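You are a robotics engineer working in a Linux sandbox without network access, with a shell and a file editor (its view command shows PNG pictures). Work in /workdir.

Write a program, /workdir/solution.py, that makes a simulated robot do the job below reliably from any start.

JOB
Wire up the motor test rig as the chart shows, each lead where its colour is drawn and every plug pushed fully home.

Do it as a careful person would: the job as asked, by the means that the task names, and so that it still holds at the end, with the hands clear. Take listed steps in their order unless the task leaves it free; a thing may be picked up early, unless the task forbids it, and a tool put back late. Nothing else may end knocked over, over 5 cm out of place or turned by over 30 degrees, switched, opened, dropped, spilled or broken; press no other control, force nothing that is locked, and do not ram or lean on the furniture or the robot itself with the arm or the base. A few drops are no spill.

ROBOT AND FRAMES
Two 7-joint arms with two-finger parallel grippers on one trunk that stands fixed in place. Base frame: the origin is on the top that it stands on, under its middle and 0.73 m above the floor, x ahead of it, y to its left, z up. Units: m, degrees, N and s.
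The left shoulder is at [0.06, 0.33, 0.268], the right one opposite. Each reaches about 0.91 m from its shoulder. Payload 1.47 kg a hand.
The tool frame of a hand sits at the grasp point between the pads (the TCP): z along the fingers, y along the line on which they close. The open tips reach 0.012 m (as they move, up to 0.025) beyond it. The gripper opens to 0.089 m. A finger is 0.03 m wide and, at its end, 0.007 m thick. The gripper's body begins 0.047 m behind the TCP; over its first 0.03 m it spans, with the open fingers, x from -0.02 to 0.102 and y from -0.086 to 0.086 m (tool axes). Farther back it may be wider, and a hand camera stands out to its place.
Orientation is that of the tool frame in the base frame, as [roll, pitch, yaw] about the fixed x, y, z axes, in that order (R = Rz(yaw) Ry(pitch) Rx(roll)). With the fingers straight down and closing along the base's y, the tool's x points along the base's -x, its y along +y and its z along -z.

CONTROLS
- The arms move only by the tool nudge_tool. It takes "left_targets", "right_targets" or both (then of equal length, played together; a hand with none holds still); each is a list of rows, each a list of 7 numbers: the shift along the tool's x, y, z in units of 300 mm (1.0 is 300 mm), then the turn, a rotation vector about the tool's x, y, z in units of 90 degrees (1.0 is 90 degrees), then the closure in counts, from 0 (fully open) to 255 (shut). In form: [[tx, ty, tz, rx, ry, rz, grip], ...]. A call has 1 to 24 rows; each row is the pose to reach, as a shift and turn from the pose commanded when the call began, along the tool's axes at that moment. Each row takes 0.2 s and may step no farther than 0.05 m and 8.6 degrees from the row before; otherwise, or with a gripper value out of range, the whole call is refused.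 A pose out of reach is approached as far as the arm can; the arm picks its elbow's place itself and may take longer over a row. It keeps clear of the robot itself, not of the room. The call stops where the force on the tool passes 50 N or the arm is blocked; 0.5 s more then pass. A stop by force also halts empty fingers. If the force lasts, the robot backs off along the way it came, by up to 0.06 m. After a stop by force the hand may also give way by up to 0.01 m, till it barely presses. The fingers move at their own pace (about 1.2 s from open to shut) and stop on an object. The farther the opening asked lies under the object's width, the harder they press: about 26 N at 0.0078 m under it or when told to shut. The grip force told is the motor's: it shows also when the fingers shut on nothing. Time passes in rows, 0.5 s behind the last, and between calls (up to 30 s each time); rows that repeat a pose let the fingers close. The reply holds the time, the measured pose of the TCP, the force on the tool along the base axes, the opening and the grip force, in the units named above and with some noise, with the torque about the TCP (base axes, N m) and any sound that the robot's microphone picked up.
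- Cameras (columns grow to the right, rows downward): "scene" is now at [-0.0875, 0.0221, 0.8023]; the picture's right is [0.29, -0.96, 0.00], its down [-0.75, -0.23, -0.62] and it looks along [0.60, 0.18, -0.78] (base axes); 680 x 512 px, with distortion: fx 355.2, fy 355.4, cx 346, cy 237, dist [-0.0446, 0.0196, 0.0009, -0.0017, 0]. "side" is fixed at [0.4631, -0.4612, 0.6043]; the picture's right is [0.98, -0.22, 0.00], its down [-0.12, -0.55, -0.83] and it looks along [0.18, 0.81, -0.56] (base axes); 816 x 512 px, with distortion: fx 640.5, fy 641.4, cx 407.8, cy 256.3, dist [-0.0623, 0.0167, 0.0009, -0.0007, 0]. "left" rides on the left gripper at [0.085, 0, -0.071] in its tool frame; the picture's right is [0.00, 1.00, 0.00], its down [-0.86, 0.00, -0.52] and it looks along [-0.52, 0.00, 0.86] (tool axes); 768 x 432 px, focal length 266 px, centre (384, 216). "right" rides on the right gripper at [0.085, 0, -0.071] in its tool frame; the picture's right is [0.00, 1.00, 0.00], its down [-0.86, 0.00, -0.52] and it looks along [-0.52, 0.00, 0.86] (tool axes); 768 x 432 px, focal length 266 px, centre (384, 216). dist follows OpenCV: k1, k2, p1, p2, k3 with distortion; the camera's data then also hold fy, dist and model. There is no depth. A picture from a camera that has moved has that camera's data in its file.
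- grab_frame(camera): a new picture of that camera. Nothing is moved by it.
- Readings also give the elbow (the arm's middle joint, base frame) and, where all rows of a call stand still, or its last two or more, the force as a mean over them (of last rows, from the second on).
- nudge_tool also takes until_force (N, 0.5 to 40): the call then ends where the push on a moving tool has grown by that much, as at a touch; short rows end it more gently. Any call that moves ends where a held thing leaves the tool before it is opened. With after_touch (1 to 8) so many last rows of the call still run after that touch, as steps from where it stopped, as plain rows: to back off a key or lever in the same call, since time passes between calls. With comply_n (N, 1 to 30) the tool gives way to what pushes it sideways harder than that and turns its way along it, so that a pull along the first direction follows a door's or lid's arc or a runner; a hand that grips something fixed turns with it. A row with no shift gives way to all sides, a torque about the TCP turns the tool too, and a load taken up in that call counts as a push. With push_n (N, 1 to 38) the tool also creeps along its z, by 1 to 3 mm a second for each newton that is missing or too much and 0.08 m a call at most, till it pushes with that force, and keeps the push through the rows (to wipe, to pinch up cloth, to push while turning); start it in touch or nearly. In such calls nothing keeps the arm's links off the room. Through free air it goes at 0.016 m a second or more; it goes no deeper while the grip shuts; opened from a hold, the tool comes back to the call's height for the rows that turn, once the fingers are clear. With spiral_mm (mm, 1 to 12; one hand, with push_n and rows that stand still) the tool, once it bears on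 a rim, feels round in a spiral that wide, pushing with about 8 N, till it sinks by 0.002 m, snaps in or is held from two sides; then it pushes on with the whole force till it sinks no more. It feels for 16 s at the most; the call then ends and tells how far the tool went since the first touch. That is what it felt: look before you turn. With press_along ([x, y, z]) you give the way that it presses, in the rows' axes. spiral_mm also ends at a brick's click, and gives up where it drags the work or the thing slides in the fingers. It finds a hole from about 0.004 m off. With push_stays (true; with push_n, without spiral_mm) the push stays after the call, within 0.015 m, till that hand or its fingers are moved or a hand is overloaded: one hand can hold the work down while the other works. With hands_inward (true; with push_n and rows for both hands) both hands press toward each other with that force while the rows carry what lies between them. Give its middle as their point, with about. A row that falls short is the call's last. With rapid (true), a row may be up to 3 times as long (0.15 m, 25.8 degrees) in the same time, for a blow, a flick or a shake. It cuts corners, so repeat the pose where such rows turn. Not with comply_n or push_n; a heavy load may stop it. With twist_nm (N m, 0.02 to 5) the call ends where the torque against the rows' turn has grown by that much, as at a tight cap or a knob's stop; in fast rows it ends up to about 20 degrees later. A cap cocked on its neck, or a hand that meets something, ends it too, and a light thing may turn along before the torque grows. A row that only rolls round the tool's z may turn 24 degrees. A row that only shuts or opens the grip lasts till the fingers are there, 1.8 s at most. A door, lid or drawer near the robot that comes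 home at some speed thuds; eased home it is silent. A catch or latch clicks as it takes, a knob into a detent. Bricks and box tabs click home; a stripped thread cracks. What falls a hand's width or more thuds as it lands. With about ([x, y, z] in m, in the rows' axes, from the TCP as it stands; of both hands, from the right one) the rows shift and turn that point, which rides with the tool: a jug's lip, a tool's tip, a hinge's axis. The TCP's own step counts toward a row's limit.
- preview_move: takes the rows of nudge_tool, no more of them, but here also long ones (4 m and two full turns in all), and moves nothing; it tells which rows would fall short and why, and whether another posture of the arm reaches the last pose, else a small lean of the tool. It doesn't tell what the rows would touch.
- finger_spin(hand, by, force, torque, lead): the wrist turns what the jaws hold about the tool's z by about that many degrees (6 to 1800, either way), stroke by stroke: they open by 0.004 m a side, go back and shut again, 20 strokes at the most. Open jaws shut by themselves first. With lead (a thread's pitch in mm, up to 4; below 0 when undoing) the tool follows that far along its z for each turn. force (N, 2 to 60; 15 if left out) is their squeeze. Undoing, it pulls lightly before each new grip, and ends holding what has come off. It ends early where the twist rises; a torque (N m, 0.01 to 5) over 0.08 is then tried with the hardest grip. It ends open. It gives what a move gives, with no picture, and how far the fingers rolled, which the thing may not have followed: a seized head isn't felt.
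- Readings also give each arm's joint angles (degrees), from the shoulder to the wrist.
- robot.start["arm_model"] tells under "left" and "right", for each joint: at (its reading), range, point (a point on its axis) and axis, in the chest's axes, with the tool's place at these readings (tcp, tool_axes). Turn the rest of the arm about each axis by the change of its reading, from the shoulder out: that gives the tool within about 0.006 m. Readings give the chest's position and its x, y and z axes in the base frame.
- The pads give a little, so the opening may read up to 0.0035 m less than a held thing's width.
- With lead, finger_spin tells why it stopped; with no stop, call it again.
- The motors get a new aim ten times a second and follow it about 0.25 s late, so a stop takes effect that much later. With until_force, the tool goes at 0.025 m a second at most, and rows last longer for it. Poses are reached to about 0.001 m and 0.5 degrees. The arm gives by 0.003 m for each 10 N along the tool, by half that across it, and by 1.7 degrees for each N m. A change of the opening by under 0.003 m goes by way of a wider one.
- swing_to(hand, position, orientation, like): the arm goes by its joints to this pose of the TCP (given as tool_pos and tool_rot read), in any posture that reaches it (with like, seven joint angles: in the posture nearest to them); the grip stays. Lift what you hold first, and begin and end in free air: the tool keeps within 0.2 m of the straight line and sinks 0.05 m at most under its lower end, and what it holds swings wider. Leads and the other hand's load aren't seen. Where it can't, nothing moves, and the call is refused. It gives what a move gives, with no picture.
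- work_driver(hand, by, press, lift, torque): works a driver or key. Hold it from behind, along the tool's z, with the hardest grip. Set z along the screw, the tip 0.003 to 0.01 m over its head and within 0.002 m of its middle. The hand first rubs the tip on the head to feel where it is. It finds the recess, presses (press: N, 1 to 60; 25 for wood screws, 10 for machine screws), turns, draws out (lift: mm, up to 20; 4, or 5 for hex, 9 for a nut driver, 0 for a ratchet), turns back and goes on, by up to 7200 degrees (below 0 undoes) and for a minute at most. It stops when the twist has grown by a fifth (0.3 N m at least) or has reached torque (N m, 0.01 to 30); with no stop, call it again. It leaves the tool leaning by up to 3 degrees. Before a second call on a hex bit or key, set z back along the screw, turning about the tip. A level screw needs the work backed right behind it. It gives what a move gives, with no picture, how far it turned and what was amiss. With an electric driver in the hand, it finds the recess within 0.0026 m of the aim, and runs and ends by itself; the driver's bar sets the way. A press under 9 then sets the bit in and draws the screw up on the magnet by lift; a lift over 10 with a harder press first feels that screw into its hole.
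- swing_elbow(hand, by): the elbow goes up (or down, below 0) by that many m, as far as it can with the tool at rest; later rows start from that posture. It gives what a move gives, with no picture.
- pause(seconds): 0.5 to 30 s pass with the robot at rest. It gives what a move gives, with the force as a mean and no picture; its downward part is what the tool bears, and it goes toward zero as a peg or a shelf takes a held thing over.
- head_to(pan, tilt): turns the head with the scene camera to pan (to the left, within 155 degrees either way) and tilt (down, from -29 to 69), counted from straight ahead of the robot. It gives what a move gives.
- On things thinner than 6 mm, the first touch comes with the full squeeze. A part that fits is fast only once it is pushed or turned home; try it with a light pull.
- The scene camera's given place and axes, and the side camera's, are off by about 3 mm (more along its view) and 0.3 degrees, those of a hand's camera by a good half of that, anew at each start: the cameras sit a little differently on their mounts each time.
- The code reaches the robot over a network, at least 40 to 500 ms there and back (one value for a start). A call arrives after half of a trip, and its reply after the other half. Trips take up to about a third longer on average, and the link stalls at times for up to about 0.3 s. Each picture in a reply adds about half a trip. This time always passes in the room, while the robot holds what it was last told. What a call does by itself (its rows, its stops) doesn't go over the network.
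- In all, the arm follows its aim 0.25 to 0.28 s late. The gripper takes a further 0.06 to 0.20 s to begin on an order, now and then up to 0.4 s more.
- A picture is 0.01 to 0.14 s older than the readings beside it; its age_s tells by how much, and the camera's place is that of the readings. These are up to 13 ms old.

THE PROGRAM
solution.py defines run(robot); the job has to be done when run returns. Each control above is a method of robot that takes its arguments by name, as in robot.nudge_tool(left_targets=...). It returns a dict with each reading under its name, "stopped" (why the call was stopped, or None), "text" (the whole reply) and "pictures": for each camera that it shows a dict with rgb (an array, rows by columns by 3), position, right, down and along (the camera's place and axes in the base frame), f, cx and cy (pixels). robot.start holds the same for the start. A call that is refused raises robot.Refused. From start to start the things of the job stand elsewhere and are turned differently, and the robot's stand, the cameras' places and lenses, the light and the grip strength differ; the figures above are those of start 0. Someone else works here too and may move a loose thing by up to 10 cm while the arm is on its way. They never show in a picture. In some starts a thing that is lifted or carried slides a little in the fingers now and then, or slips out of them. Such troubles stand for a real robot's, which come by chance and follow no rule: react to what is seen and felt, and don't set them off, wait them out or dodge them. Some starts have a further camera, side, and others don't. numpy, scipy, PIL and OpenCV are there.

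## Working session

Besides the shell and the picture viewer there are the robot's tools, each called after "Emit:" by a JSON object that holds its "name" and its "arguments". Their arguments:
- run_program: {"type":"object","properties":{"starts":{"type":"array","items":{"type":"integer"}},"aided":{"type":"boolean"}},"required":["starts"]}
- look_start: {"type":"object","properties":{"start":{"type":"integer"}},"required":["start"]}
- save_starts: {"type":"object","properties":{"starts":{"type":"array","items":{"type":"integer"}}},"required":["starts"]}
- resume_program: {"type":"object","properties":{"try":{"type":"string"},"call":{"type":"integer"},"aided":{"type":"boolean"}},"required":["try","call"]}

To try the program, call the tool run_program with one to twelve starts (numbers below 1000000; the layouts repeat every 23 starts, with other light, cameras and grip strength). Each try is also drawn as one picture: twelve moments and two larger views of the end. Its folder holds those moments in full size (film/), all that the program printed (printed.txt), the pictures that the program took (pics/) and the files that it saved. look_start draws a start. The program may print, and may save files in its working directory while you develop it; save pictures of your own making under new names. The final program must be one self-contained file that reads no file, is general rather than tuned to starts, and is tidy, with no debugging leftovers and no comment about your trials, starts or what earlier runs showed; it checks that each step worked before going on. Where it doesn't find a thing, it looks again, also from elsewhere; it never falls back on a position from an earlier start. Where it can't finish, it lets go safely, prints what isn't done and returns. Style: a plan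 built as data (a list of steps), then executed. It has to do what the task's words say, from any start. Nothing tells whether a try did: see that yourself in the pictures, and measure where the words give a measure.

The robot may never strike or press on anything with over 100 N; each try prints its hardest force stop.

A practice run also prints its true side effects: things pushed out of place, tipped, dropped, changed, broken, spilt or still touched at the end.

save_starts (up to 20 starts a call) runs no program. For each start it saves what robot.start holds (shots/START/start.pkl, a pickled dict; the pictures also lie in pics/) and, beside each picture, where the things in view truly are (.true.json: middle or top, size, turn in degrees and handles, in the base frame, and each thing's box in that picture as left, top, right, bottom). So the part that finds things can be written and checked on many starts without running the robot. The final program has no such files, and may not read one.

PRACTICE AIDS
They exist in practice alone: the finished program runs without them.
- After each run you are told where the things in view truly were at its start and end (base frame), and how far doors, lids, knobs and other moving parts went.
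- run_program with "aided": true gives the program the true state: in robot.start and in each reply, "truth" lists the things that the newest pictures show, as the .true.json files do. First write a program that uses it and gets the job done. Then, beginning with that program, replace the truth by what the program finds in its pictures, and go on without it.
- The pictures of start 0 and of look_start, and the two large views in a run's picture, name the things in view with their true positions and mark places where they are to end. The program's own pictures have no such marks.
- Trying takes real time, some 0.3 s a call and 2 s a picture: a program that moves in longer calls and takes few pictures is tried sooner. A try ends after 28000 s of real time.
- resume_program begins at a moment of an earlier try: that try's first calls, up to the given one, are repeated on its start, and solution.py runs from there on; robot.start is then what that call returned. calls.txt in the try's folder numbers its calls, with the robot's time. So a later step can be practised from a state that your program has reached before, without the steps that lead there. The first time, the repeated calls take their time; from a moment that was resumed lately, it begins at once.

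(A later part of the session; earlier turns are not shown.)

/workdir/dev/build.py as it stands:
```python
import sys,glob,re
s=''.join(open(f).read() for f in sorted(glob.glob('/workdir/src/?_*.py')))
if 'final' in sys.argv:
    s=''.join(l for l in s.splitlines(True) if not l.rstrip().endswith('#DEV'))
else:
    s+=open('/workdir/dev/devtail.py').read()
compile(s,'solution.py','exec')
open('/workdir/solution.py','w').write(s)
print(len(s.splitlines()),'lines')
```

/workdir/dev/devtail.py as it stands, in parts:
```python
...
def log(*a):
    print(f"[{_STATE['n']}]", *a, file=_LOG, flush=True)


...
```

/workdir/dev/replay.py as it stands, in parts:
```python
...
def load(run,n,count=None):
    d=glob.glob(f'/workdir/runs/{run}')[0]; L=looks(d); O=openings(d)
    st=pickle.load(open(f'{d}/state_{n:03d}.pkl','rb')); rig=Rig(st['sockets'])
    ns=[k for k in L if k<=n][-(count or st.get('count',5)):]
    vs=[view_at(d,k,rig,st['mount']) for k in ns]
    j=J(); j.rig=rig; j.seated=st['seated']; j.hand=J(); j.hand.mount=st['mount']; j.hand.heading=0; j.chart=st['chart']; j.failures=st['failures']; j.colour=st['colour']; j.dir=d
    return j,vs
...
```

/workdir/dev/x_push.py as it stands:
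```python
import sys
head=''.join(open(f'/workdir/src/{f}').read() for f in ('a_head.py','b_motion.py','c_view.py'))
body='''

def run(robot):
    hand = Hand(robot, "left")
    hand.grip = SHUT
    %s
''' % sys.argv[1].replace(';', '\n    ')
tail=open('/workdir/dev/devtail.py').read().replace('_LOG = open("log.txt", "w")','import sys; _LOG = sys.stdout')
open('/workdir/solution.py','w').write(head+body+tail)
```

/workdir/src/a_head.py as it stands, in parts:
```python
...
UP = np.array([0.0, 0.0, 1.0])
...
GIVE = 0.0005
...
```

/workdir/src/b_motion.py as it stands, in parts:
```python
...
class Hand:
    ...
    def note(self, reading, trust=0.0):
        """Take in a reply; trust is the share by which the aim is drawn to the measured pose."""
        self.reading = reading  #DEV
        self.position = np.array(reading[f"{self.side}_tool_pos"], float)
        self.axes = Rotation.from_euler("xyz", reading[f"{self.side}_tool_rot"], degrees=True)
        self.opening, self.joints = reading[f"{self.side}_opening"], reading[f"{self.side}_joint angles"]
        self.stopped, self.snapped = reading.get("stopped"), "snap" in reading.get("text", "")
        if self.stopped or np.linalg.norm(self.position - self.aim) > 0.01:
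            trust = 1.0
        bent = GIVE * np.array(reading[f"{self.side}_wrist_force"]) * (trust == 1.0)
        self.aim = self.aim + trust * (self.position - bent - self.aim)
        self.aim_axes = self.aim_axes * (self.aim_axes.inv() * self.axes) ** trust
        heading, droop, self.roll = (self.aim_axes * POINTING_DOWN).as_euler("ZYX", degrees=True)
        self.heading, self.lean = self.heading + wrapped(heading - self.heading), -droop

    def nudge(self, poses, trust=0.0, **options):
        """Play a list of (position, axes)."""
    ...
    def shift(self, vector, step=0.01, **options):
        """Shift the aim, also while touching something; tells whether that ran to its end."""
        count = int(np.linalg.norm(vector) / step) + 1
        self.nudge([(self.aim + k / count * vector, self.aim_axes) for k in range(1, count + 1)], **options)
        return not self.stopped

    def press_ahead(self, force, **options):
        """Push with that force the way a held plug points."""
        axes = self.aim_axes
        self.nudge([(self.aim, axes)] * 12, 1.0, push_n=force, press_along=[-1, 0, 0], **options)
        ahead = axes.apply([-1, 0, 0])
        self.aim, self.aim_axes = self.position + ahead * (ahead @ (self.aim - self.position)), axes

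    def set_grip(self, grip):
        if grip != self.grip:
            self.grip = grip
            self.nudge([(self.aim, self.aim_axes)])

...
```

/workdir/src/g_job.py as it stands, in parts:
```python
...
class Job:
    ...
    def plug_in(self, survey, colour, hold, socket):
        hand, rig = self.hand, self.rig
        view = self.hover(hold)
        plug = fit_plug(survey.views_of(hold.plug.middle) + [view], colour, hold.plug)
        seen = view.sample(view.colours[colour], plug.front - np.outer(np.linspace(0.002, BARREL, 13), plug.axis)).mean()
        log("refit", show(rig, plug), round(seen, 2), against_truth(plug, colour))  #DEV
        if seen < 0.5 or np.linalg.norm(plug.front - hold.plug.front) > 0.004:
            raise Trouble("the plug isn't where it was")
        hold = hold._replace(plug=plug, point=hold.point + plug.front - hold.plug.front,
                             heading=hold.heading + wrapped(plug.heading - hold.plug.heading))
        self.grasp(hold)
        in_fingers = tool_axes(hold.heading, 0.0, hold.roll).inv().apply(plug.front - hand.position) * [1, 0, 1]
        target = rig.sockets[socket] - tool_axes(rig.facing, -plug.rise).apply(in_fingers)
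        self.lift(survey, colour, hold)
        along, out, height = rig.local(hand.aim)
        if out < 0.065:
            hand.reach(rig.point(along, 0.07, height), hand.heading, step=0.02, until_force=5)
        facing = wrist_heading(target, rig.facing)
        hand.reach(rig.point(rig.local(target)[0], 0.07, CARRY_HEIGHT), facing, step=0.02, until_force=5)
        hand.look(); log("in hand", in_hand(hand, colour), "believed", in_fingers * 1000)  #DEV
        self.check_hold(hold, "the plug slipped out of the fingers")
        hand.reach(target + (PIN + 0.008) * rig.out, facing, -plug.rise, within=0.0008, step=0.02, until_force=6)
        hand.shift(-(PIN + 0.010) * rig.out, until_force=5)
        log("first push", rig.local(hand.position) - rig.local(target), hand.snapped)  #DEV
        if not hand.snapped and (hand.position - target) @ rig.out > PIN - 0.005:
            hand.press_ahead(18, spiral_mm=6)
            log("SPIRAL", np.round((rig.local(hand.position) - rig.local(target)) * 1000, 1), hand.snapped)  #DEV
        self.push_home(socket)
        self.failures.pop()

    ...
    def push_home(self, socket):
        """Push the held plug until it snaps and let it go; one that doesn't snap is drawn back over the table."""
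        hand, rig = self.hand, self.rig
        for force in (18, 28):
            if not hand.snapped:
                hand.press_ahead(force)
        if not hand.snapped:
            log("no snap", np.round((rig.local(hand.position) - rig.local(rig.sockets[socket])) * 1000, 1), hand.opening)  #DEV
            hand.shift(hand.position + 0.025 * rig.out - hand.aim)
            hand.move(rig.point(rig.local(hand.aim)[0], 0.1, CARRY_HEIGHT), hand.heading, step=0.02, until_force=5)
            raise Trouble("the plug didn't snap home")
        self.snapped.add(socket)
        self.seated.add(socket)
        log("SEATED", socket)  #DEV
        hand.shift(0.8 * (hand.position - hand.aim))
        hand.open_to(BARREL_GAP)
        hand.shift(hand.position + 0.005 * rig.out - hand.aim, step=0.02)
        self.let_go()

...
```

Emit:
{"name": "resume_program", "arguments": {"try": "017_start35", "call": 45}}

```text
start 35: the program ran to its end; ended at 104 s after 1 calls; force stops 0; side effects: rig green plug b is still touched; picture: runs/018_start35/film.png
truly, at the start (base frame, m): red test lead middle [0.504, 0.139, 0.002]; red test plug middle [0.613, 0.179, 0.006], turned -140.0 degrees; red test plug middle [0.591, 0.215, 0.006], turned 178.0 degrees; yellow test lead middle [0.391, 0.145, 0.002]; yellow test plug middle [0.498, 0.191, 0.006], turned -130.0 degrees; yellow test plug middle [0.475, 0.226, 0.006], turned -160.0 degrees; green test lead middle [0.657, 0.416, 0.002]; green test plug middle [0.593, 0.296, 0.006], turned 65.0 degrees; green test plug middle [0.559, 0.321, 0.006], turned 52.0 degrees; black test lead middle [0.763, 0.427, 0.002]; black test plug middle [0.676, 0.322, 0.006], turned 54.0 degrees; black test plug middle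 [0.648, 0.353, 0.006], turned 41.0 degrees; wiring chart middle [0.36, 0.514, 0.133], turned 40.0 degrees
truly, at the end (base frame, m): red test lead middle [0.504, 0.139, 0.002]; red test plug middle [0.613, 0.179, 0.006], turned -140.0 degrees; red test plug middle [0.591, 0.215, 0.006], turned 178.0 degrees; yellow test lead middle [0.391, 0.145, 0.002]; yellow test plug middle [0.498, 0.191, 0.006], turned -130.0 degrees; yellow test plug middle [0.475, 0.226, 0.006], turned -160.0 degrees; green test lead middle [0.701, 0.434, 0.013]; green test plug middle [0.606, 0.314, 0.006], turned 13.0 degrees; green test plug middle [0.655, 0.472, 0.044], turned 147.0 degrees; black test lead middle [0.763, 0.427, 0.002]; black test plug middle [0.676, 0.322, 0.006], turned 54.0 degrees; black test plug middle [0.648, 0.353, 0.006], turned 119.0 degrees; wiring chart middle [0.36, 0.514, 0.133], turned 40.0 degrees
  .1 t103.4 unz [796.  133.7  66.6] h494.5 J [-41.  39.  30.  98.] F [ 0.3  0.6 -0.9] op 0.0112 {'push_n': 18, 'press_along': [-1, 0, 0], 'spiral_mm': 6} stopped in row 12 (left hand): it sank and bears again, or is held from two sides; the com ['the left tool went since the first touch: [-0.0045, 0.0038, 0.0018]']
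97]
right_tool_rot: [-180.0, 0.0, 180.0]
right_wrist_force: [-0.2, -0.5, -1.0]
right_mean force: [0.06, 0.04, -0.1]
right_wrist_torque: [-0.02, -0.03, 0.0]
right_opening: 0.089
right_gripper_force: 0.0
right_joint angles: [18.3, -20.2, -1.3, 120.4, -0.5, 79.8, -162.9]
right_elbow: [0.0115, -0.3466, 0.5606]
left joints allow a turn about the tool's z of: [150.0, -260.0]
the left tool went since the first touch: [-0.0045, 0.0038, 0.0018]
chest position: [0.0, 0.0, 0.2679]
chest axes: [[1.0, 0.0001, 0.0], [-0.0001, 1.0, 0.0], [0.0, 0.0, 1.0]]
head pan, tilt: [19.5, 51.4]
stopped in row 12 (left hand): it sank and bears again, or is held from two sides; the commanded pose is now the measured one
```

```bash
cd /workdir && python3 - <<'EOF'
import re
p='src/b_motion.py'; s=open(p).read()
s=s.replace('''        self.stopped, self.snapped = reading.get("stopped"), "snap" in reading.get("text", "")
''','''        self.force = np.array(reading[f"{self.side}_wrist_force"], float)
        self.stopped, self.snapped = reading.get("stopped"), "snap" in reading.get("text", "")
''')
s=s.replace('''        bent = GIVE * np.array(reading[f"{self.side}_wrist_force"]) * (trust == 1.0)
''','''        bent = GIVE * self.force * (trust == 1.0)
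''')
s=s.replace('''    def set_grip(self, grip):''','''    def push_to_snap(self, limit):
        """Push a held plug ahead in short strokes, giving way to what presses it sideways, till it snaps."""
        ahead = self.aim_axes.apply([-1, 0, 0])
        for _ in range(12):
            if self.snapped or -self.force @ ahead > limit:
                return
            self.shift(0.003 * ahead - 0.0004 * UP + 0.6 * GIVE * (self.force - (self.force @ ahead) * ahead))

    def set_grip(self, grip):''')
s=s.replace("if self.stopped or np.linalg.norm(self.position - self.aim) > 0.01:","if self.stopped or np.linalg.norm(self.position - GIVE * self.force - self.aim) > 0.01:")
open(p,'w').write(s)
EOF
python3 dev/x_push.py 'hand.push_to_snap(24)'
```

```text
(no output)
```

Emit:
{"name": "resume_program", "arguments": {"try": "017_start35", "call": 45}}

```text
start 35: the program ran to its end; ended at 102 s after 6 calls; force stops 0; side effects: rig green plug b is still touched; picture: runs/019_start35/film.png
truly, at the start (base frame, m): red test lead middle [0.504, 0.139, 0.002]; red test plug middle [0.613, 0.179, 0.006], turned -140.0 degrees; red test plug middle [0.591, 0.215, 0.006], turned 178.0 degrees; yellow test lead middle [0.391, 0.145, 0.002]; yellow test plug middle [0.498, 0.191, 0.006], turned -130.0 degrees; yellow test plug middle [0.475, 0.226, 0.006], turned -160.0 degrees; green test lead middle [0.657, 0.416, 0.002]; green test plug middle [0.593, 0.296, 0.006], turned 65.0 degrees; green test plug middle [0.559, 0.321, 0.006], turned 52.0 degrees; black test lead middle [0.763, 0.427, 0.002]; black test plug middle [0.676, 0.322, 0.006], turned 54.0 degrees; black test plug middle [0.648, 0.353, 0.006], turned 41.0 degrees; wiring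 chart middle [0.36, 0.514, 0.133], turned 40.0 degrees
truly, at the end (base frame, m): red test lead middle [0.504, 0.139, 0.002]; red test plug middle [0.613, 0.179, 0.006], turned -140.0 degrees; red test plug middle [0.591, 0.215, 0.006], turned 178.0 degrees; yellow test lead middle [0.391, 0.145, 0.002]; yellow test plug middle [0.498, 0.191, 0.006], turned -130.0 degrees; yellow test plug middle [0.475, 0.226, 0.006], turned -160.0 degrees; green test lead middle [0.7, 0.435, 0.01]; green test plug middle [0.606, 0.315, 0.006], turned 55.0 degrees; green test plug middle [0.652, 0.475, 0.042], turned 59.0 degrees; black test lead middle [0.763, 0.427, 0.002]; black test plug middle [0.676, 0.322, 0.006], turned 54.0 degrees; black test plug middle [0.648, 0.353, 0.006], turned 119.0 degrees; wiring chart middle [0.36, 0.514, 0.133], turned 40.0 degrees
  .1 t96.5 unz [796.6 142.7  64.5] h495.1 J [-33.  42.  26.  88.] F [ 0.1  0.9 -2.3] op 0.0112   
  .2 t97.5 unz [796.8 140.9  64.5] h495.1 J [-33.  42.  26.  89.] F [-2.1  3.5 -0.3] op 0.0112   
  .3 t98.6 unz [796.6 139.7  64.7] h495.1 J [-34.  42.  27.  90.] F [ 1.5  5.  -1.1] op 0.0112   
  .4 t99.7 unz [796.6 138.7  64.7] h495.1 J [-34.  42.  27.  90.] F [ 0.9  6.9 -0.4] op 0.0112   
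  .5 t100.8 unz [796.4 137.8  64.6] h495.1 J [-34.  42.  27.  90.] F [ 1.6  9.5 -0.3] op 0.0112   
  .6 t101.9 unz [796.8 134.5  64.6] h495.1 J [-34.  41.  27.  90.] F [-0.1  7.5  1. ] op 0.0112   ['heard: snap']
```

```bash
cd /workdir && diff backup/src_017/b_motion.py src/b_motion.py; diff backup/src_017/g_job.py src/g_job.py; ls runs | tail -3
```

```text
49a50
>         self.force = np.array(reading[f"{self.side}_wrist_force"], float)
51c52
<         if self.stopped or np.linalg.norm(self.position - self.aim) > 0.01:
---
>         if self.stopped or np.linalg.norm(self.position - GIVE * self.force - self.aim) > 0.01:
53c54
<         bent = GIVE * np.array(reading[f"{self.side}_wrist_force"]) * (trust == 1.0)
---
>         bent = GIVE * self.force * (trust == 1.0)
105a107,114
> 
>     def push_to_snap(self, limit):
>         """Push a held plug ahead in short strokes, giving way to what presses it sideways, till it snaps."""
>         ahead = self.aim_axes.apply([-1, 0, 0])
>         for _ in range(12):
>             if self.snapped or -self.force @ ahead > limit:
>                 return
>             self.shift(0.003 * ahead - 0.0004 * UP + 0.6 * GIVE * (self.force - (self.force @ ahead) * ahead))
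017_start38
018_start35
019_start35
```

```bash
cd /workdir && python3 - <<'EOF'
p='src/b_motion.py'; s=open(p).read()
old=s[s.index("    def press_ahead("):s.index("    def push_to_snap(")]
new='''    def feel_for_hole(self):
        """Rub a held plug's pin round in a spiral until it sinks in."""
        axes = self.aim_axes
        self.nudge([(self.aim, axes)] * 12, 1.0, push_n=9, press_along=[-1, 0, 0], spiral_mm=7)
        self.aim_axes = axes

'''
s=s.replace(old,new)
open(p,'w').write(s)
p='src/g_job.py'; s=open(p).read()
s=s.replace("hand.press_ahead(18, spiral_mm=6)","hand.feel_for_hole()")
s=s.replace('''        for force in (18, 28):
            if not hand.snapped:
                hand.press_ahead(force)
''','''        hand.push_to_snap(24)
''')
s=s.replace('''log("SEATED", socket)''','''log("SEATED", socket, f"{hand.force @ rig.out:.0f}N")''')
open(p,'w').write(s)
EOF
python3 dev/build.py
```

```text
1305 lines
```

Emit:
{"name": "run_program", "arguments": {"starts": [24,25,27,28,40,42]}}

```text
start 24: the program ran to its end; ended at 688 s after 379 calls; force stops 0; side effects: none; picture: runs/020_start24/film.png
truly, at the start (base frame, m): red test lead middle [0.491, 0.119, 0.002]; red test plug middle [0.594, 0.173, 0.006], turned -132.0 degrees; red test plug middle [0.568, 0.206, 0.006], turned -174.0 degrees; yellow test lead middle [0.34, 0.122, 0.002]; yellow test plug middle [0.448, 0.162, 0.006], turned -133.0 degrees; yellow test plug middle [0.427, 0.198, 0.006], turned -163.0 degrees; green test lead middle [0.726, 0.479, 0.002]; green test plug middle [0.656, 0.363, 0.006], turned 62.0 degrees; green test plug middle [0.623, 0.39, 0.006], turned 49.0 degrees; black test lead middle [0.804, 0.425, 0.002]; black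 test plug middle [0.731, 0.31, 0.006], turned 61.0 degrees; black test plug middle [0.7, 0.338, 0.006], turned 48.0 degrees; wiring chart middle [0.333, 0.521, 0.133], turned 51.0 degrees
truly, at the end (base frame, m): red test lead middle [0.509, 0.192, 0.024]; red test plug middle [0.498, 0.321, 0.042], turned -171.0 degrees; red test plug middle [0.364, 0.187, 0.042], turned -130.0 degrees; yellow test lead middle [0.536, 0.225, 0.023]; yellow test plug middle [0.557, 0.378, 0.042], turned 45.0 degrees; yellow test plug middle [0.402, 0.225, 0.042], turned -134.0 degrees; green test lead middle [0.721, 0.359, 0.022]; green test plug middle [0.594, 0.417, 0.042], turned -118.0 degrees; green test plug middle [0.652, 0.475, 0.042], turned 42.0 degrees; black test lead middle [0.641, 0.33, 0.026]; black test plug middle [0.46, 0.282, 0.042], turned 62.0 degrees; black test plug middle [0.69, 0.513, 0.042], turned 131.0 degrees; wiring chart middle [0.333, 0.521, 0.133], turned 51.0 degrees
All eight plugs are home, as the chart shows.

start 25: the program ran to its end; ended at 733 s after 412 calls; force stops 0; side effects: none; picture: runs/020_start25/film.png
truly, at the start (base frame, m): red test lead middle [0.482, 0.104, 0.002]; red test plug middle [0.586, 0.156, 0.006], turned -134.0 degrees; red test plug middle [0.561, 0.189, 0.006], turned -175.0 degrees; yellow test lead middle [0.408, 0.148, 0.002]; yellow test plug middle [0.51, 0.203, 0.006], turned -124.0 degrees; yellow test plug middle [0.484, 0.236, 0.006], turned -155.0 degrees; green test lead middle [0.7, 0.474, 0.003]; green test plug middle [0.634, 0.365, 0.006], turned -159.0 degrees; green test plug middle [0.596, 0.376, 0.006], turned 60.0 degrees; black test lead middle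 [0.719, 0.401, 0.003]; black test plug middle [0.681, 0.267, 0.006], turned -7.0 degrees; black test plug middle [0.647, 0.291, 0.006], turned -17.0 degrees; wiring chart middle [0.333, 0.476, 0.133], turned 47.0 degrees
truly, at the end (base frame, m): red test lead middle [0.504, 0.187, 0.023]; red test plug middle [0.499, 0.32, 0.042], turned -92.0 degrees; red test plug middle [0.364, 0.187, 0.042], turned 46.0 degrees; yellow test lead middle [0.529, 0.228, 0.023]; yellow test plug middle [0.556, 0.379, 0.042], turned -90.0 degrees; yellow test plug middle [0.403, 0.224, 0.042], turned -121.0 degrees; green test lead middle [0.717, 0.41, 0.018]; green test plug middle [0.594, 0.417, 0.042], turned -135.0 degrees; green test plug middle [0.652, 0.475, 0.042], turned 42.0 degrees; black test lead middle [0.651, 0.336, 0.02]; black test plug middle [0.46, 0.282, 0.042], turned -129.0 degrees; black test plug middle [0.69, 0.513, 0.042], turned -134.0 degrees; wiring chart middle [0.333, 0.476, 0.133], turned 47.0 degrees
Trying to wire the red lead: the left hand was stopped on its way.
All eight plugs are home, as the chart shows.

start 27: the program ran to its end; ended at 671 s after 374 calls; force stops 0; side effects: none; picture: runs/020_start27/film.png
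truly, at the start (base frame, m): red test lead middle [0.439, 0.07, 0.002]; red test plug middle [0.552, 0.098, 0.006], turned -146.0 degrees; red test plug middle [0.534, 0.136, 0.006], turned 173.0 degrees; yellow test lead middle [0.48, 0.197, 0.002]; yellow test plug middle [0.592, 0.228, 0.006], turned -138.0 degrees; yellow test plug middle [0.574, 0.265, 0.006], turned -168.0 degrees; green test lead middle [0.723, 0.492, 0.002]; green test plug middle [0.661, 0.371, 0.006], turned 66.0 degrees; green test plug middle [0.627, 0.396, 0.006], turned 53.0 degrees; black test lead middle [0.782, 0.379, 0.002]; black test plug middle [0.691, 0.278, 0.006], turned 51.0 degrees; black test plug middle [0.665, 0.31, 0.006], turned 38.0 degrees; wiring chart middle [0.314, 0.515, 0.133], turned 51.0 degrees
truly, at the end (base frame, m): red test lead middle [0.503, 0.182, 0.023]; red test plug middle [0.498, 0.321, 0.042], turned 107.0 degrees; red test plug middle [0.364, 0.187, 0.042], turned 52.0 degrees; yellow test lead middle [0.547, 0.234, 0.022]; yellow test plug middle [0.556, 0.379, 0.042], turned 173.0 degrees; yellow test plug middle [0.402, 0.225, 0.042], turned -98.0 degrees; green test lead middle [0.717, 0.356, 0.017]; green test plug middle [0.594, 0.417, 0.042], turned 156.0 degrees; green test plug middle [0.652, 0.475, 0.042], turned 45.0 degrees; black test lead middle [0.646, 0.328, 0.024]; black test plug middle [0.46, 0.283, 0.042], turned 16.0 degrees; black test plug middle [0.69, 0.513, 0.042], turned 43.0 degrees; wiring chart middle [0.314, 0.515, 0.133], turned 51.0 degrees
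Trying to wire the black lead: the plug didn't snap home.
All eight plugs are home, as the chart shows.

start 28: the program ran to its end; ended at 623 s after 380 calls; force stops 0; side effects: none; picture: runs/020_start28/film.png
truly, at the start (base frame, m): red test lead middle [0.502, 0.092, 0.002]; red test plug middle [0.59, 0.168, 0.006], turned -120.0 degrees; red test plug middle [0.558, 0.194, 0.006], turned -161.0 degrees; yellow test lead middle [0.373, 0.106, 0.002]; yellow test plug middle [0.481, 0.15, 0.006], turned -131.0 degrees; yellow test plug middle [0.458, 0.185, 0.006], turned -161.0 degrees; green test lead middle [0.709, 0.475, 0.002]; green test plug middle [0.635, 0.361, 0.006], turned 60.0 degrees; green test plug middle [0.604, 0.389, 0.006], turned 47.0 degrees; black test lead middle [0.779, 0.332, 0.002]; black test plug middle [0.673, 0.246, 0.006], turned 39.0 degrees; black test plug middle [0.652, 0.283, 0.006], turned 29.0 degrees; wiring chart middle [0.317, 0.485, 0.133], turned 44.0 degrees
truly, at the end (base frame, m): red test lead middle [0.461, 0.143, 0.022]; red test plug middle [0.463, 0.285, 0.042], turned -83.0 degrees; red test plug middle [0.329, 0.151, 0.042], turned -92.0 degrees; yellow test lead middle [0.511, 0.197, 0.021]; yellow test plug middle [0.52, 0.343, 0.042], turned 38.0 degrees; yellow test plug middle [0.366, 0.19, 0.042], turned -130.0 degrees; green test lead middle [0.682, 0.319, 0.018]; green test plug middle [0.559, 0.382, 0.042], turned -108.0 degrees; green test plug middle [0.617, 0.439, 0.042], turned 44.0 degrees; black test lead middle [0.609, 0.292, 0.022]; black test plug middle [0.424, 0.248, 0.042], turned 37.0 degrees; black test plug middle [0.655, 0.478, 0.042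], turned -149.0 degrees; wiring chart middle [0.317, 0.485, 0.133], turned 44.0 degrees
All eight plugs are home, as the chart shows.

start 40: the program ran to its end; ended at 677 s after 424 calls; force stops 0; side effects: none; picture: runs/020_start40/film.png
truly, at the start (base frame, m): red test lead middle [0.415, 0.105, 0.002]; red test plug middle [0.51, 0.172, 0.006], turned -133.0 degrees; red test plug middle [0.479, 0.201, 0.006], turned -176.0 degrees; yellow test lead middle [0.483, 0.174, 0.003]; yellow test plug middle [0.571, 0.247, 0.006], turned -96.0 degrees; yellow test plug middle [0.539, 0.274, 0.006], turned -131.0 degrees; green test lead middle [0.763, 0.418, 0.002]; green test plug middle [0.641, 0.358, 0.006], turned 30.0 degrees; green test plug middle [0.629, 0.398, 0.006], turned 17.0 degrees; black test lead middle [0.751, 0.312, 0.002]; black test plug middle [0.67, 0.203, 0.006], turned 57.0 degrees; black test plug middle [0.64, 0.233, 0.006], turned 44.0 degrees; wiring chart middle [0.403, 0.557, 0.133], turned 43.0 degrees
truly, at the end (base frame, m): red test lead middle [0.494, 0.187, 0.025]; red test plug middle [0.498, 0.321, 0.042], turned 54.0 degrees; red test plug middle [0.364, 0.187, 0.042], turned -131.0 degrees; yellow test lead middle [0.532, 0.227, 0.019]; yellow test plug middle [0.557, 0.378, 0.042], turned -129.0 degrees; yellow test plug middle [0.402, 0.225, 0.042], turned -108.0 degrees; green test lead middle [0.712, 0.351, 0.016]; green test plug middle [0.594, 0.417, 0.042], turned -136.0 degrees; green test plug middle [0.652, 0.475, 0.042], turned 44.0 degrees; black test lead middle [0.647, 0.33, 0.023]; black test plug middle [0.46, 0.283, 0.042], turned -146.0 degrees; black test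 plug middle [0.69, 0.513, 0.042], turned 45.0 degrees; wiring chart middle [0.403, 0.557, 0.133], turned 43.0 degrees
All eight plugs are home, as the chart shows.

start 42: the program ran to its end; ended at 559 s after 351 calls; force stops 0; side effects: none; picture: runs/020_start42/film.png
truly, at the start (base frame, m): red test lead middle [0.411, 0.094, 0.002]; red test plug middle [0.505, 0.162, 0.006], turned -124.0 degrees; red test plug middle [0.475, 0.191, 0.006], turned -166.0 degrees; yellow test lead middle [0.549, 0.132, 0.002]; yellow test plug middle [0.6, 0.236, 0.006], turned -89.0 degrees; yellow test plug middle [0.56, 0.247, 0.006], turned -120.0 degrees; green test lead middle [0.76, 0.432, 0.004]; green test plug middle [0.65, 0.355, 0.006], turned -152.0 degrees; green test plug middle [0.629, 0.391, 0.006], turned 147.0 degrees; black test lead middle [0.745, 0.42, 0.003]; black test plug middle [0.706, 0.29, 0.006], turned 146.0 degrees; black test plug middle [0.668, 0.307, 0.006], turned 144.0 degrees; wiring chart middle [0.358, 0.529, 0.133], turned 38.0 degrees
truly, at the end (base frame, m): red test lead middle [0.509, 0.193, 0.023]; red test plug middle [0.498, 0.321, 0.042], turned -139.0 degrees; red test plug middle [0.364, 0.186, 0.042], turned -138.0 degrees; yellow test lead middle [0.538, 0.226, 0.021]; yellow test plug middle [0.556, 0.378, 0.042], turned 31.0 degrees; yellow test plug middle [0.403, 0.224, 0.042], turned -23.0 degrees; green test lead middle [0.677, 0.356, 0.021]; green test plug middle [0.595, 0.416, 0.042], turned -112.0 degrees; green test plug middle [0.652, 0.475, 0.042], turned 43.0 degrees; black test lead middle [0.641, 0.332, 0.024]; black test plug middle [0.46, 0.282, 0.042], turned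 -155.0 degrees; black test plug middle [0.691, 0.512, 0.042], turned 52.0 degrees; wiring chart middle [0.358, 0.529, 0.133], turned 38.0 degrees
All eight plugs are home, as the chart shows.
```

```bash
cd /workdir && python3 dev/brief.py 020 -s; ls runs/020_start42 | grep -v -E "^(map|state)_"; grep -h -B2 SEATED runs/020_start42/log.txt | sed -E 's/ +/ /g; s/J \[[^]]*\]//' | cut -c1-150
```

```text
== 020_start24
39g:SPIRAL [-0.1 4.3 0.3] False=6 14N 79g:SPIRAL [-0.1 3.5 0.2] False=5 9N 116y=1 10N 150y:SPIRAL [ 0.9 1.6 -0.4] True=4 1N 180b:b52 208b:b17 234b=7 12N 273b=2 8N 307r:SPIRAL [-0.1 3.2 -0.1] False=3 12N 343r=0 8N 378a
J1 range -70 37
== 020_start25
35g:SPIRAL [-0.6 5.2 1.4] False=6 16N 79g:SPIRAL [-0.6 4. -0.1] False=5 12N 114y:SPIRAL [-0.8 0.3 -1.1] True=1 1N 150y=4 8N 187b:SPIRAL [ 0. 4.1 -0.3] False=7 13N 223b:SPIRAL [ 0.4 3.7 -0.9] False=2 9N 257r:SPIRAL [ 0.2 3.5 -1.9] False=3 9N 293r !the left hand was stopped on its way 317r:b104 344r:b12 372r:SPIRAL [0.5 4.8 1.2] False=0 10N 411a
J1 range -47 19
== 020_start27
37g=6 9N 75g=5 9N 111y=1 11N 150y=4 8N 187b:SPIRAL [-1. 12.3 -3.9] False:no snap [-2.1 25.9 17.4] 0.0115 !the plug didnt snap home:!!.214 the left upper arm leant on something, up to 12 N':!!.215 the left upper arm leant on something, up to 16 N':!!.216 the left upper arm leant on something, up to 16 N' 229b=7 9N 265b=2 7N 300r=0 8N 337r:SPIRAL [-0.6 3.5 -0.6] False=3 11N 373a
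J1 range -43 21
== 020_start28
36g=6 8N 78g=5 8N 119y=1 8N 156y=4 8N 194b=2 9N 236b=7 8N 275r=3 7N 312r:b92 343r:SPIRAL [ 0.4 0.8 -0.9] True=0 -1N 379a
J1 range -50 23
== 020_start40
40g:SPIRAL [-0.2 4.7 0.2] False=6 18N 82g=5 8N 120y=1 11N 160y:SPIRAL [-0.4 1.3 -0.4] True=4 -1N 193b:SPIRAL [ 0.4 1. -0.1] True=7 -0N 227b:b52 253b:SPIRAL [0.3 5.1 0.5] False=2 13N 290r:b7 319r:SPIRAL [-0.2 7.3 -3.1] False=0 10N 355r:b64 386r=3 9N 423a
J1 range -48 21
== 020_start42
41g=6 10N 83g:SPIRAL [ 0.7 3.1 -0.9] False=5 9N 120y=1 8N 158y=4 8N 197b:SPIRAL [1.7 1.8 0.4] True=7 1N 234b=2 8N 274r:SPIRAL [ 0.7 4.3 -0.7] False=3 8N 312r=0 9N 350a
J1 range -74 32
calls.txt
film
film.png
log.txt
pics
printed.txt
solution.py
 .63 t97.4 unz [796.1 138.7 65.2] h135.0  F [ 0.4 10.5 1.9] op 0.0113 
 .64 t98.3 unz [796.6 134.5 64.9] h135.0  F [-1. 10. 2.9] op 0.0113 ['heard: snap']
[64] SEATED 6 10N
--
 .99 t152.7 unz [714.7 136.3 61.6] h135.2  F [ 1.8 9.7 -1.6] op 0.0114 
 .100 t153.6 unz [714.5 133.1 61.5] h135.2  F [0.6 9.3 0.3] op 0.0114 ['heard: snap']
[100] SEATED 5 9N
--
 .137 t211.6 unz [442.6 139.7 62.2] h134.7  F [ 0.4 8.3 -1.3] op 0.0113 
 .138 t212.5 unz [442.9 136.3 62.2] h134.7  F [-1.6 8.5 -0.5] op 0.0113 ['heard: snap']
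[138] SEATED 1 8N
--
 .177 t273.1 unz [660.6 139.1 62.5] h135.0  F [ 4.2 10.7 -2.4] op 0.0111 
 .178 t274.1 unz [660.8 135.8 62.1] h135.0  F [-0.9 8. 0.8] op 0.0111 ['heard: snap']
[178] SEATED 4 8N
--
 .214 t345.9 unz [852.1 135. 62.1] h134.7  F [ 0.8 1.1 -0.4] op 0.0113 {'push_n': 9, 'press_along': [-1, 0, 0], 'spiral_mm': 7} stopped in row 12 (lef
[214] SPIRAL [1.7 1.8 0.4] True
[214] SEATED 7 1N
--
 .255 t412.8 unz [524.6 139.4 62.4] h134.9  F [ 0.8 10.3 -0.7] op 0.0111 
 .256 t413.7 unz [524.7 135.6 62. ] h134.9  F [-0.5 8.1 2.1] op 0.0111 ['heard: snap']
[256] SEATED 2 8N
--
 .295 t479.3 unz [578.9 139.5 61.6] h135.2  F [ 1.9 9. -3. ] op 0.0106 
 .296 t480.2 unz [578.8 135.5 61.7] h135.2  F [-2. 8.1 -0.3] op 0.0106 ['heard: snap']
[296] SEATED 3 8N
--
 .333 t535.1 unz [389. 140.5 64.7] h135.0  F [-2.1 9.2 -2.7] op 0.0112 
 .334 t536.0 unz [389. 136.5 64.4] h135.0  F [-2.1 8.6 3.4] op 0.0112 ['heard: snap']
[334] SEATED 0 9N
```

```bash
cd /workdir && grep -B22 -A3 "no snap" runs/020_start27/log.txt | sed -E 's/ +/ /g; s/J \[[^]]*\]//' | cut -c1-260; echo; grep -B10 -A5 "TROUBLE" runs/020_start25/log.txt | sed -E 's/ +/ /g' | cut -c1-260
```

```text
 .194 t340.3 unz [699.8 251.9 25.4] h219.1  F [0.3 0.3 0.3] op 0.0187 {'until_force': 2.5} stopped in row 5 (left hand): the force on the tool changed by as much as was asked; the c 
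 .195 t342.0 unz [699.8 251.9 25.3] h219.1  F [-0.6 0.6 -0.8] op 0.0115 
[195] gripped 0.0 0.0115
 .196 t345.3 unz [699.3 251.7 86.6] h219.1  F [ 0.6 -0.6 -1. ] op 0.0115 {'until_force': 5} 
 .197 t353.0 unz [852.6 183.3 88.2] h135.2  F [-1.4 0.1 -0.7] op 0.0115 {'until_force': 5} 
 .198 look
[198] in hand None believed [-18.8975 -0. 19.8 ]
 .199 t356.1 unz [852.1 156.1 62. ] h135.0  F [0.3 0.3 0.1] op 0.0115 {'until_force': 6} 
 .200 t357.4 unz [852.3 157.7 61.9] h135.0  F [-0.2 -0.1 -0.6] op 0.0115 {'until_force': 6} 
 .201 t359.0 unz [851.8 151.2 61.7] h135.1  F [ 0. -0.1 0.2] op 0.0115 {'until_force': 5} stopped in row 2 (left hand): the force on the tool changed by as much as was asked; the c 
[201] first push [-0.0002 0.0176 0.0004] False
 .202 t365.4 unz [851. 145.9 57.4] h134.9  F [ 0.4 0.7 -0.3] op 0.0115 {'push_n': 9, 'press_along': [-1, 0, 0], 'spiral_mm': 7} stopped in row 12 (left hand): it sank and bears again, or is held from two sides; the com ['the left tool went since the first touc
[202] SPIRAL [-1. 12.3 -3.9] False
 .203 t366.5 unz [850.9 145.8 57.5] h135.1  F [ 1.5 3.6 -0.4] op 0.0115 
 .204 t367.5 unz [850.6 145.7 57.8] h135.1  F [ 3.3 7.9 -1.9] op 0.0115 
 .205 t368.6 unz [850.7 145.5 57.8] h135.1  F [0.3 9.9 1.2] op 0.0115 
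 .206 t369.6 unz [850.7 143.6 58.1] h135.1  F [ 0.4 10.1 1.7] op 0.0115 
 .207 t370.7 unz [850.4 141.6 58.5] h135.1  F [-0.3 10.7 0.9] op 0.0115 
 .208 t371.8 unz [850.1 141.3 58.7] h135.1  F [ 3.1 16.7 -0.2] op 0.0115 
 .209 t372.8 unz [850. 140.9 58.6] h135.1  F [ 3.5 19.5 -0.2] op 0.0115 
 .210 t373.9 unz [849.8 140.7 58.8] h133.8  F [ 4.6 22.8 0.3] op 0.0115 
 .211 t374.9 unz [849.9 140.5 58.9] h133.8  F [ 1.6 25.7 1.8] op 0.0115 
[211] no snap [-2.1 25.9 17.4] 0.0115
 .212 t376.6 unz [857.1 158.5 53.1] h134.9  F [0.1 0.9 0.4] op 0.0115 
 .213 t380.3 unz [856.4 215.5 86.8] h134.9  F [-1.3 -0.1 0.2] op 0.0115 {'until_force': 5} 
[213] TROUBLE the plug didn't snap home

 .295 t515.2 unz [519. 233.5 144.5] h118.4 J [ -5. 10. 21. 120.] F [-0. -0.4 0.2] op 0.0181 
 .296 t516.6 unz [519.5 234.3 88.1] h118.4 J [ -4. 16. 20. 123.] F [0.6 0.1 1.2] op 0.0181 
 .297 look
[297] refit (-95,100,5.5 h119 r0.0 s1.00) 1.0 None
 .298 t521.7 unz [519.2 234.8 28.9] h118.5 J [ -2. 24. 18. 124.] F [0.3 0.8 0.7] op 0.0181 {'until_force': 3} 
 .299 t523.8 unz [520.1 233.8 25.5] h118.6 J [ -2. 24. 17. 124.] F [-1.2 0.1 0.8] op 0.0181 {'until_force': 2.5} stopped in row 5 (left hand): the force on the tool changed by as much as was asked; the c 
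 .300 t525.2 unz [520.1 233.8 25.4] h118.6 J [ -2. 24. 17. 124.] F [ 0.1 -0.9 0.1] op 0.0113 
[300] gripped 0.1 0.0113
 .301 t528.4 unz [520.1 234.5 87.2] h118.6 J [ -4. 16. 20. 123.] F [ 0.7 -0.6 0.9] op 0.0113 {'until_force': 5} 
 .302 t534.5 unz [405.3 189.5 87.5] h133.0 J [ 2. 1. 24. 142.] F [ 2.2 -1.3 -0.9] op 0.0113 {'until_force': 5} stopped in row 8 (left hand): the force on the tool changed by as much as was asked; the c 
[302] TROUBLE the left hand was stopped on its way
 .303 t536.9 unz [405.9 191.3 55.8] h132.9 J [ 2. 7. 24. 142.] F [ 2.5 -1.4 1.1] op 0.0113 {'until_force': 3} stopped in row 3 (left hand): the force on the tool changed by as much as was asked; the c 
 .304 t538.1 unz [404.7 191.6 55. ] h132.9 J [ 2. 7. 24. 142.] F [ 1.1 -0.8 0.4] op 0.019 
 .305 t539.2 unz [405.7 192.1 86.6] h132.9 J [ 2. 2. 24. 141.] F [ 2.9 -1.2 -1.6] op 0.019 
 .306 t540.6 unz [404.1 191.8 145.6] h132.9 J [ 2. -7. 24. 138.] F [0.1 0.6 0.4] op 0.019 
 .307 t543.3 unz [699.7 233.3 146.2] h135.0 J [-13. 23. 12. 104.] F [-1.2 0.5 0.7] op 0.0885 
```

```bash
cd /workdir && grep -A8 "no snap" runs/020_start27/log.txt | sed -E 's/ +/ /g' | cut -c1-330; cat dev/fk.py | head -50; python3 - <<'EOF'
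import json,glob,numpy as np
for s in range(23):
    t=json.load(open(f'/workdir/shots/{s}/pics/000_scene.true.json'))['things']
    c=[x for x in t if x['name']=='wiring chart']
    if c:
        c=c[0]; a=np.radians(c['yaw']); e=np.array(c['centre'][:2])-0.21*np.array([np.cos(a),np.sin(a)])
        print(s,c['centre'],c['yaw'],c['size'],'left end',e.round(3))
EOF
```

```text
[211] no snap [-2.1 25.9 17.4] 0.0115
 .212 t376.6 unz [857.1 158.5 53.1] h134.9 J [-25. 54. 17. 68.] F [0.1 0.9 0.4] op 0.0115 
 .213 t380.3 unz [856.4 215.5 86.8] h134.9 J [-17. 62. 16. 47.] F [-1.3 -0.1 0.2] op 0.0115 {'until_force': 5} 
[213] TROUBLE the plug didn't snap home
 .214 t383.5 unz [859.7 214.8 27.6] h134.9 J [-17. 66. 15. 48.] F [-0.5 -0.9 2.1] op 0.0115 {'until_force': 3} ['the left upper arm leant on something, up to 12 N']
 .215 t384.8 unz [859.1 214.7 26.3] h134.9 J [-17. 67. 15. 47.] F [ 0.1 -0.1 0. ] op 0.0191 ['the left upper arm leant on something, up to 16 N']
 .216 t386.5 unz [857. 214.8 87.6] h134.9 J [-17. 62. 16. 46.] F [-0.4 0.7 -0.2] op 0.0191 ['the left upper arm leant on something, up to 16 N']
 .217 t388.0 unz [850.9 209.7 145.2] h134.9 J [-17. 57. 16. 46.] F [-0.9 -0.1 0.4] op 0.0191 
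 .218 t389.8 unz [700.5 235. 143.2] h135.0 J [-27. 26. 27. 104.] F [-0.3 0.3 0.1] op 0.0885 
import numpy as np,pickle
from scipy.spatial.transform import Rotation as Rot
AM=pickle.load(open('/workdir/shots/0/start.pkl','rb'))['arm_model']['left']
def fk(q):
    R=np.eye(3); t=np.array([0,0,0.268]); pts=[]; axes=[]
    for p,a,q0,qq in zip(AM['point'],AM['axis'],AM['at'],q):
        P=R@p+t; A=R@a; pts.append(P); axes.append(A)
        D=Rot.from_rotvec(A/np.linalg.norm(A)*np.radians(qq-q0)).as_matrix(); R=D@R; t=D@(t-P)+P
    return np.array(pts),np.array(axes),R@AM['tcp']+t,R@np.array(AM['tool_axes']).T
0 [0.337, 0.504, 0.133] 46.0 [0.42, 0.183, 0.265] left end [0.191 0.353]
1 [0.333, 0.521, 0.133] 51.0 [0.42, 0.183, 0.265] left end [0.201 0.358]
2 [0.333, 0.476, 0.133] 47.0 [0.42, 0.183, 0.265] left end [0.19  0.322]
3 [0.314, 0.489, 0.133] 37.0 [0.42, 0.183, 0.265] left end [0.146 0.363]
4 [0.314, 0.515, 0.133] 51.0 [0.42, 0.183, 0.265] left end [0.182 0.352]
5 [0.317, 0.485, 0.133] 44.0 [0.42, 0.183, 0.265] left end [0.166 0.339]
6 [0.375, 0.538, 0.133] 47.0 [0.42, 0.183, 0.265] left end [0.232 0.384]
7 [0.391, 0.547, 0.133] 45.0 [0.42, 0.183, 0.265] left end [0.243 0.399]
8 [0.351, 0.545, 0.133] 47.0 [0.42, 0.183, 0.265] left end [0.208 0.391]
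9 [0.325, 0.518, 0.133] 50.0 [0.42, 0.183, 0.265] left end [0.19  0.357]
10 [0.369, 0.519, 0.133] 50.0 [0.42, 0.183, 0.265] left end [0.234 0.358]
11 [0.346, 0.493, 0.133] 45.0 [0.42, 0.183, 0.265] left end [0.198 0.345]
12 [0.36, 0.514, 0.133] 40.0 [0.42, 0.183, 0.265] left end [0.199 0.379]
13 [0.365, 0.499, 0.133] 46.0 [0.42, 0.183, 0.265] left end [0.219 0.348]
14 [0.329, 0.534, 0.133] 61.0 [0.42, 0.183, 0.265] left end [0.227 0.35 ]
15 [0.337, 0.514, 0.133] 36.0 [0.42, 0.183, 0.265] left end [0.167 0.391]
16 [0.301, 0.512, 0.133] 43.0 [0.42, 0.183, 0.265] left end [0.147 0.369]
17 [0.403, 0.557, 0.133] 43.0 [0.42, 0.183, 0.265] left end [0.249 0.414]
18 [0.317, 0.507, 0.133] 32.0 [0.42, 0.183, 0.265] left end [0.139 0.396]
19 [0.358, 0.529, 0.133] 38.0 [0.42, 0.183, 0.265] left end [0.193 0.4  ]
20 [0.345, 0.515, 0.133] 38.0 [0.42, 0.183, 0.265] left end [0.18  0.386]
21 [0.385, 0.552, 0.133] 48.0 [0.42, 0.183, 0.265] left end [0.244 0.396]
22 [0.369, 0.54, 0.133] 47.0 [0.42, 0.183, 0.265] left end [0.226 0.386]
```

View /workdir/runs/020_start27/film.png

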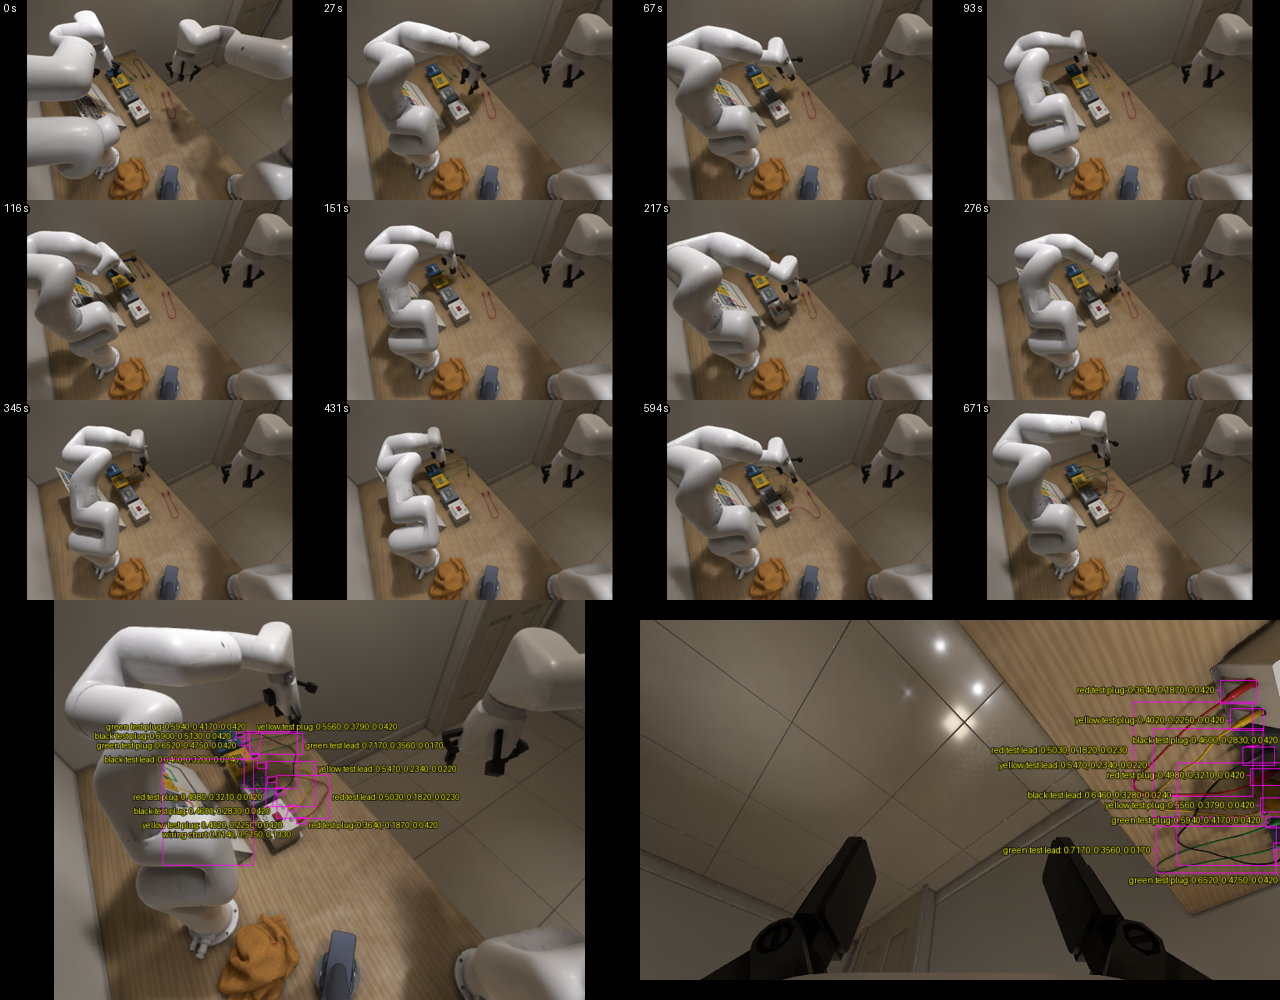

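```bash
cd /workdir && ls shots/4/pics shots/3/pics; python3 - <<'EOF'
import cv2,json,numpy as np,glob
ims=[]
for s in (4,3):
    for cam in ('side','scene'):
        f=f'/workdir/shots/{s}/pics/000_{cam}.png'
        im=cv2.imread(f)
        if im is None: continue
        J=json.load(open(f[:-4]+'.json'))
        c=[x for x in json.load(open(f[:-4]+'.true.json'))['things'] if x['name']=='wiring chart'][0]
        a=np.radians(c['yaw']); u=np.array([np.cos(a),np.sin(a),0]); n=np.array([np.sin(a),-np.cos(a),0])
        def pr(p):
            d=p-np.array(J['position']); q=np.array([d@J['right'],d@J['down'],d@J['along']])
            return cv2.projectPoints(q[None],np.zeros(3),np.zeros(3),np.array([[J['f'],0,J['cx']],[0,J.get('fy',J['f']),J['cy']],[0,0,1.]]),np.array(J.get('dist',[0]*5),float))[0].ravel()
        im=cv2.resize(im,None,fx=2,fy=2)
        for k,col in ((-1,(0,0,255)),(0,(0,255,0)),(1,(255,0,0))):
            for z in (0,0.265):
                P=[np.array(c['centre'])*[1,1,0]+s_*0.21*u+k*0.0915*n+[0,0,z] for s_ in (-1,1)]
                cv2.line(im,*[tuple((2*pr(p)).astype(int).tolist()) for p in P],col,1)
        b=(np.array(c['box'])*2).astype(int); cx,cy=(b[0]+b[2])//2,(b[1]+b[3])//2
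        im=cv2.copyMakeBorder(im,300,300,300,300,0)
        ims.append(im[cy:cy+600,cx:cx+600])
cv2.imwrite('/workdir/view/a.jpg',np.hstack(ims[:3]))
EOF
```

```text
shots/3/pics:
000_left.json
000_left.png
000_left.true.json
000_right.json
000_right.png
000_right.true.json
000_scene.json
000_scene.png
000_scene.true.json
000_side.json
000_side.png
000_side.true.json

shots/4/pics:
000_left.json
000_left.png
000_left.true.json
000_right.json
000_right.png
000_right.true.json
000_scene.json
000_scene.png
000_scene.true.json
000_side.json
000_side.png
000_side.true.json
```

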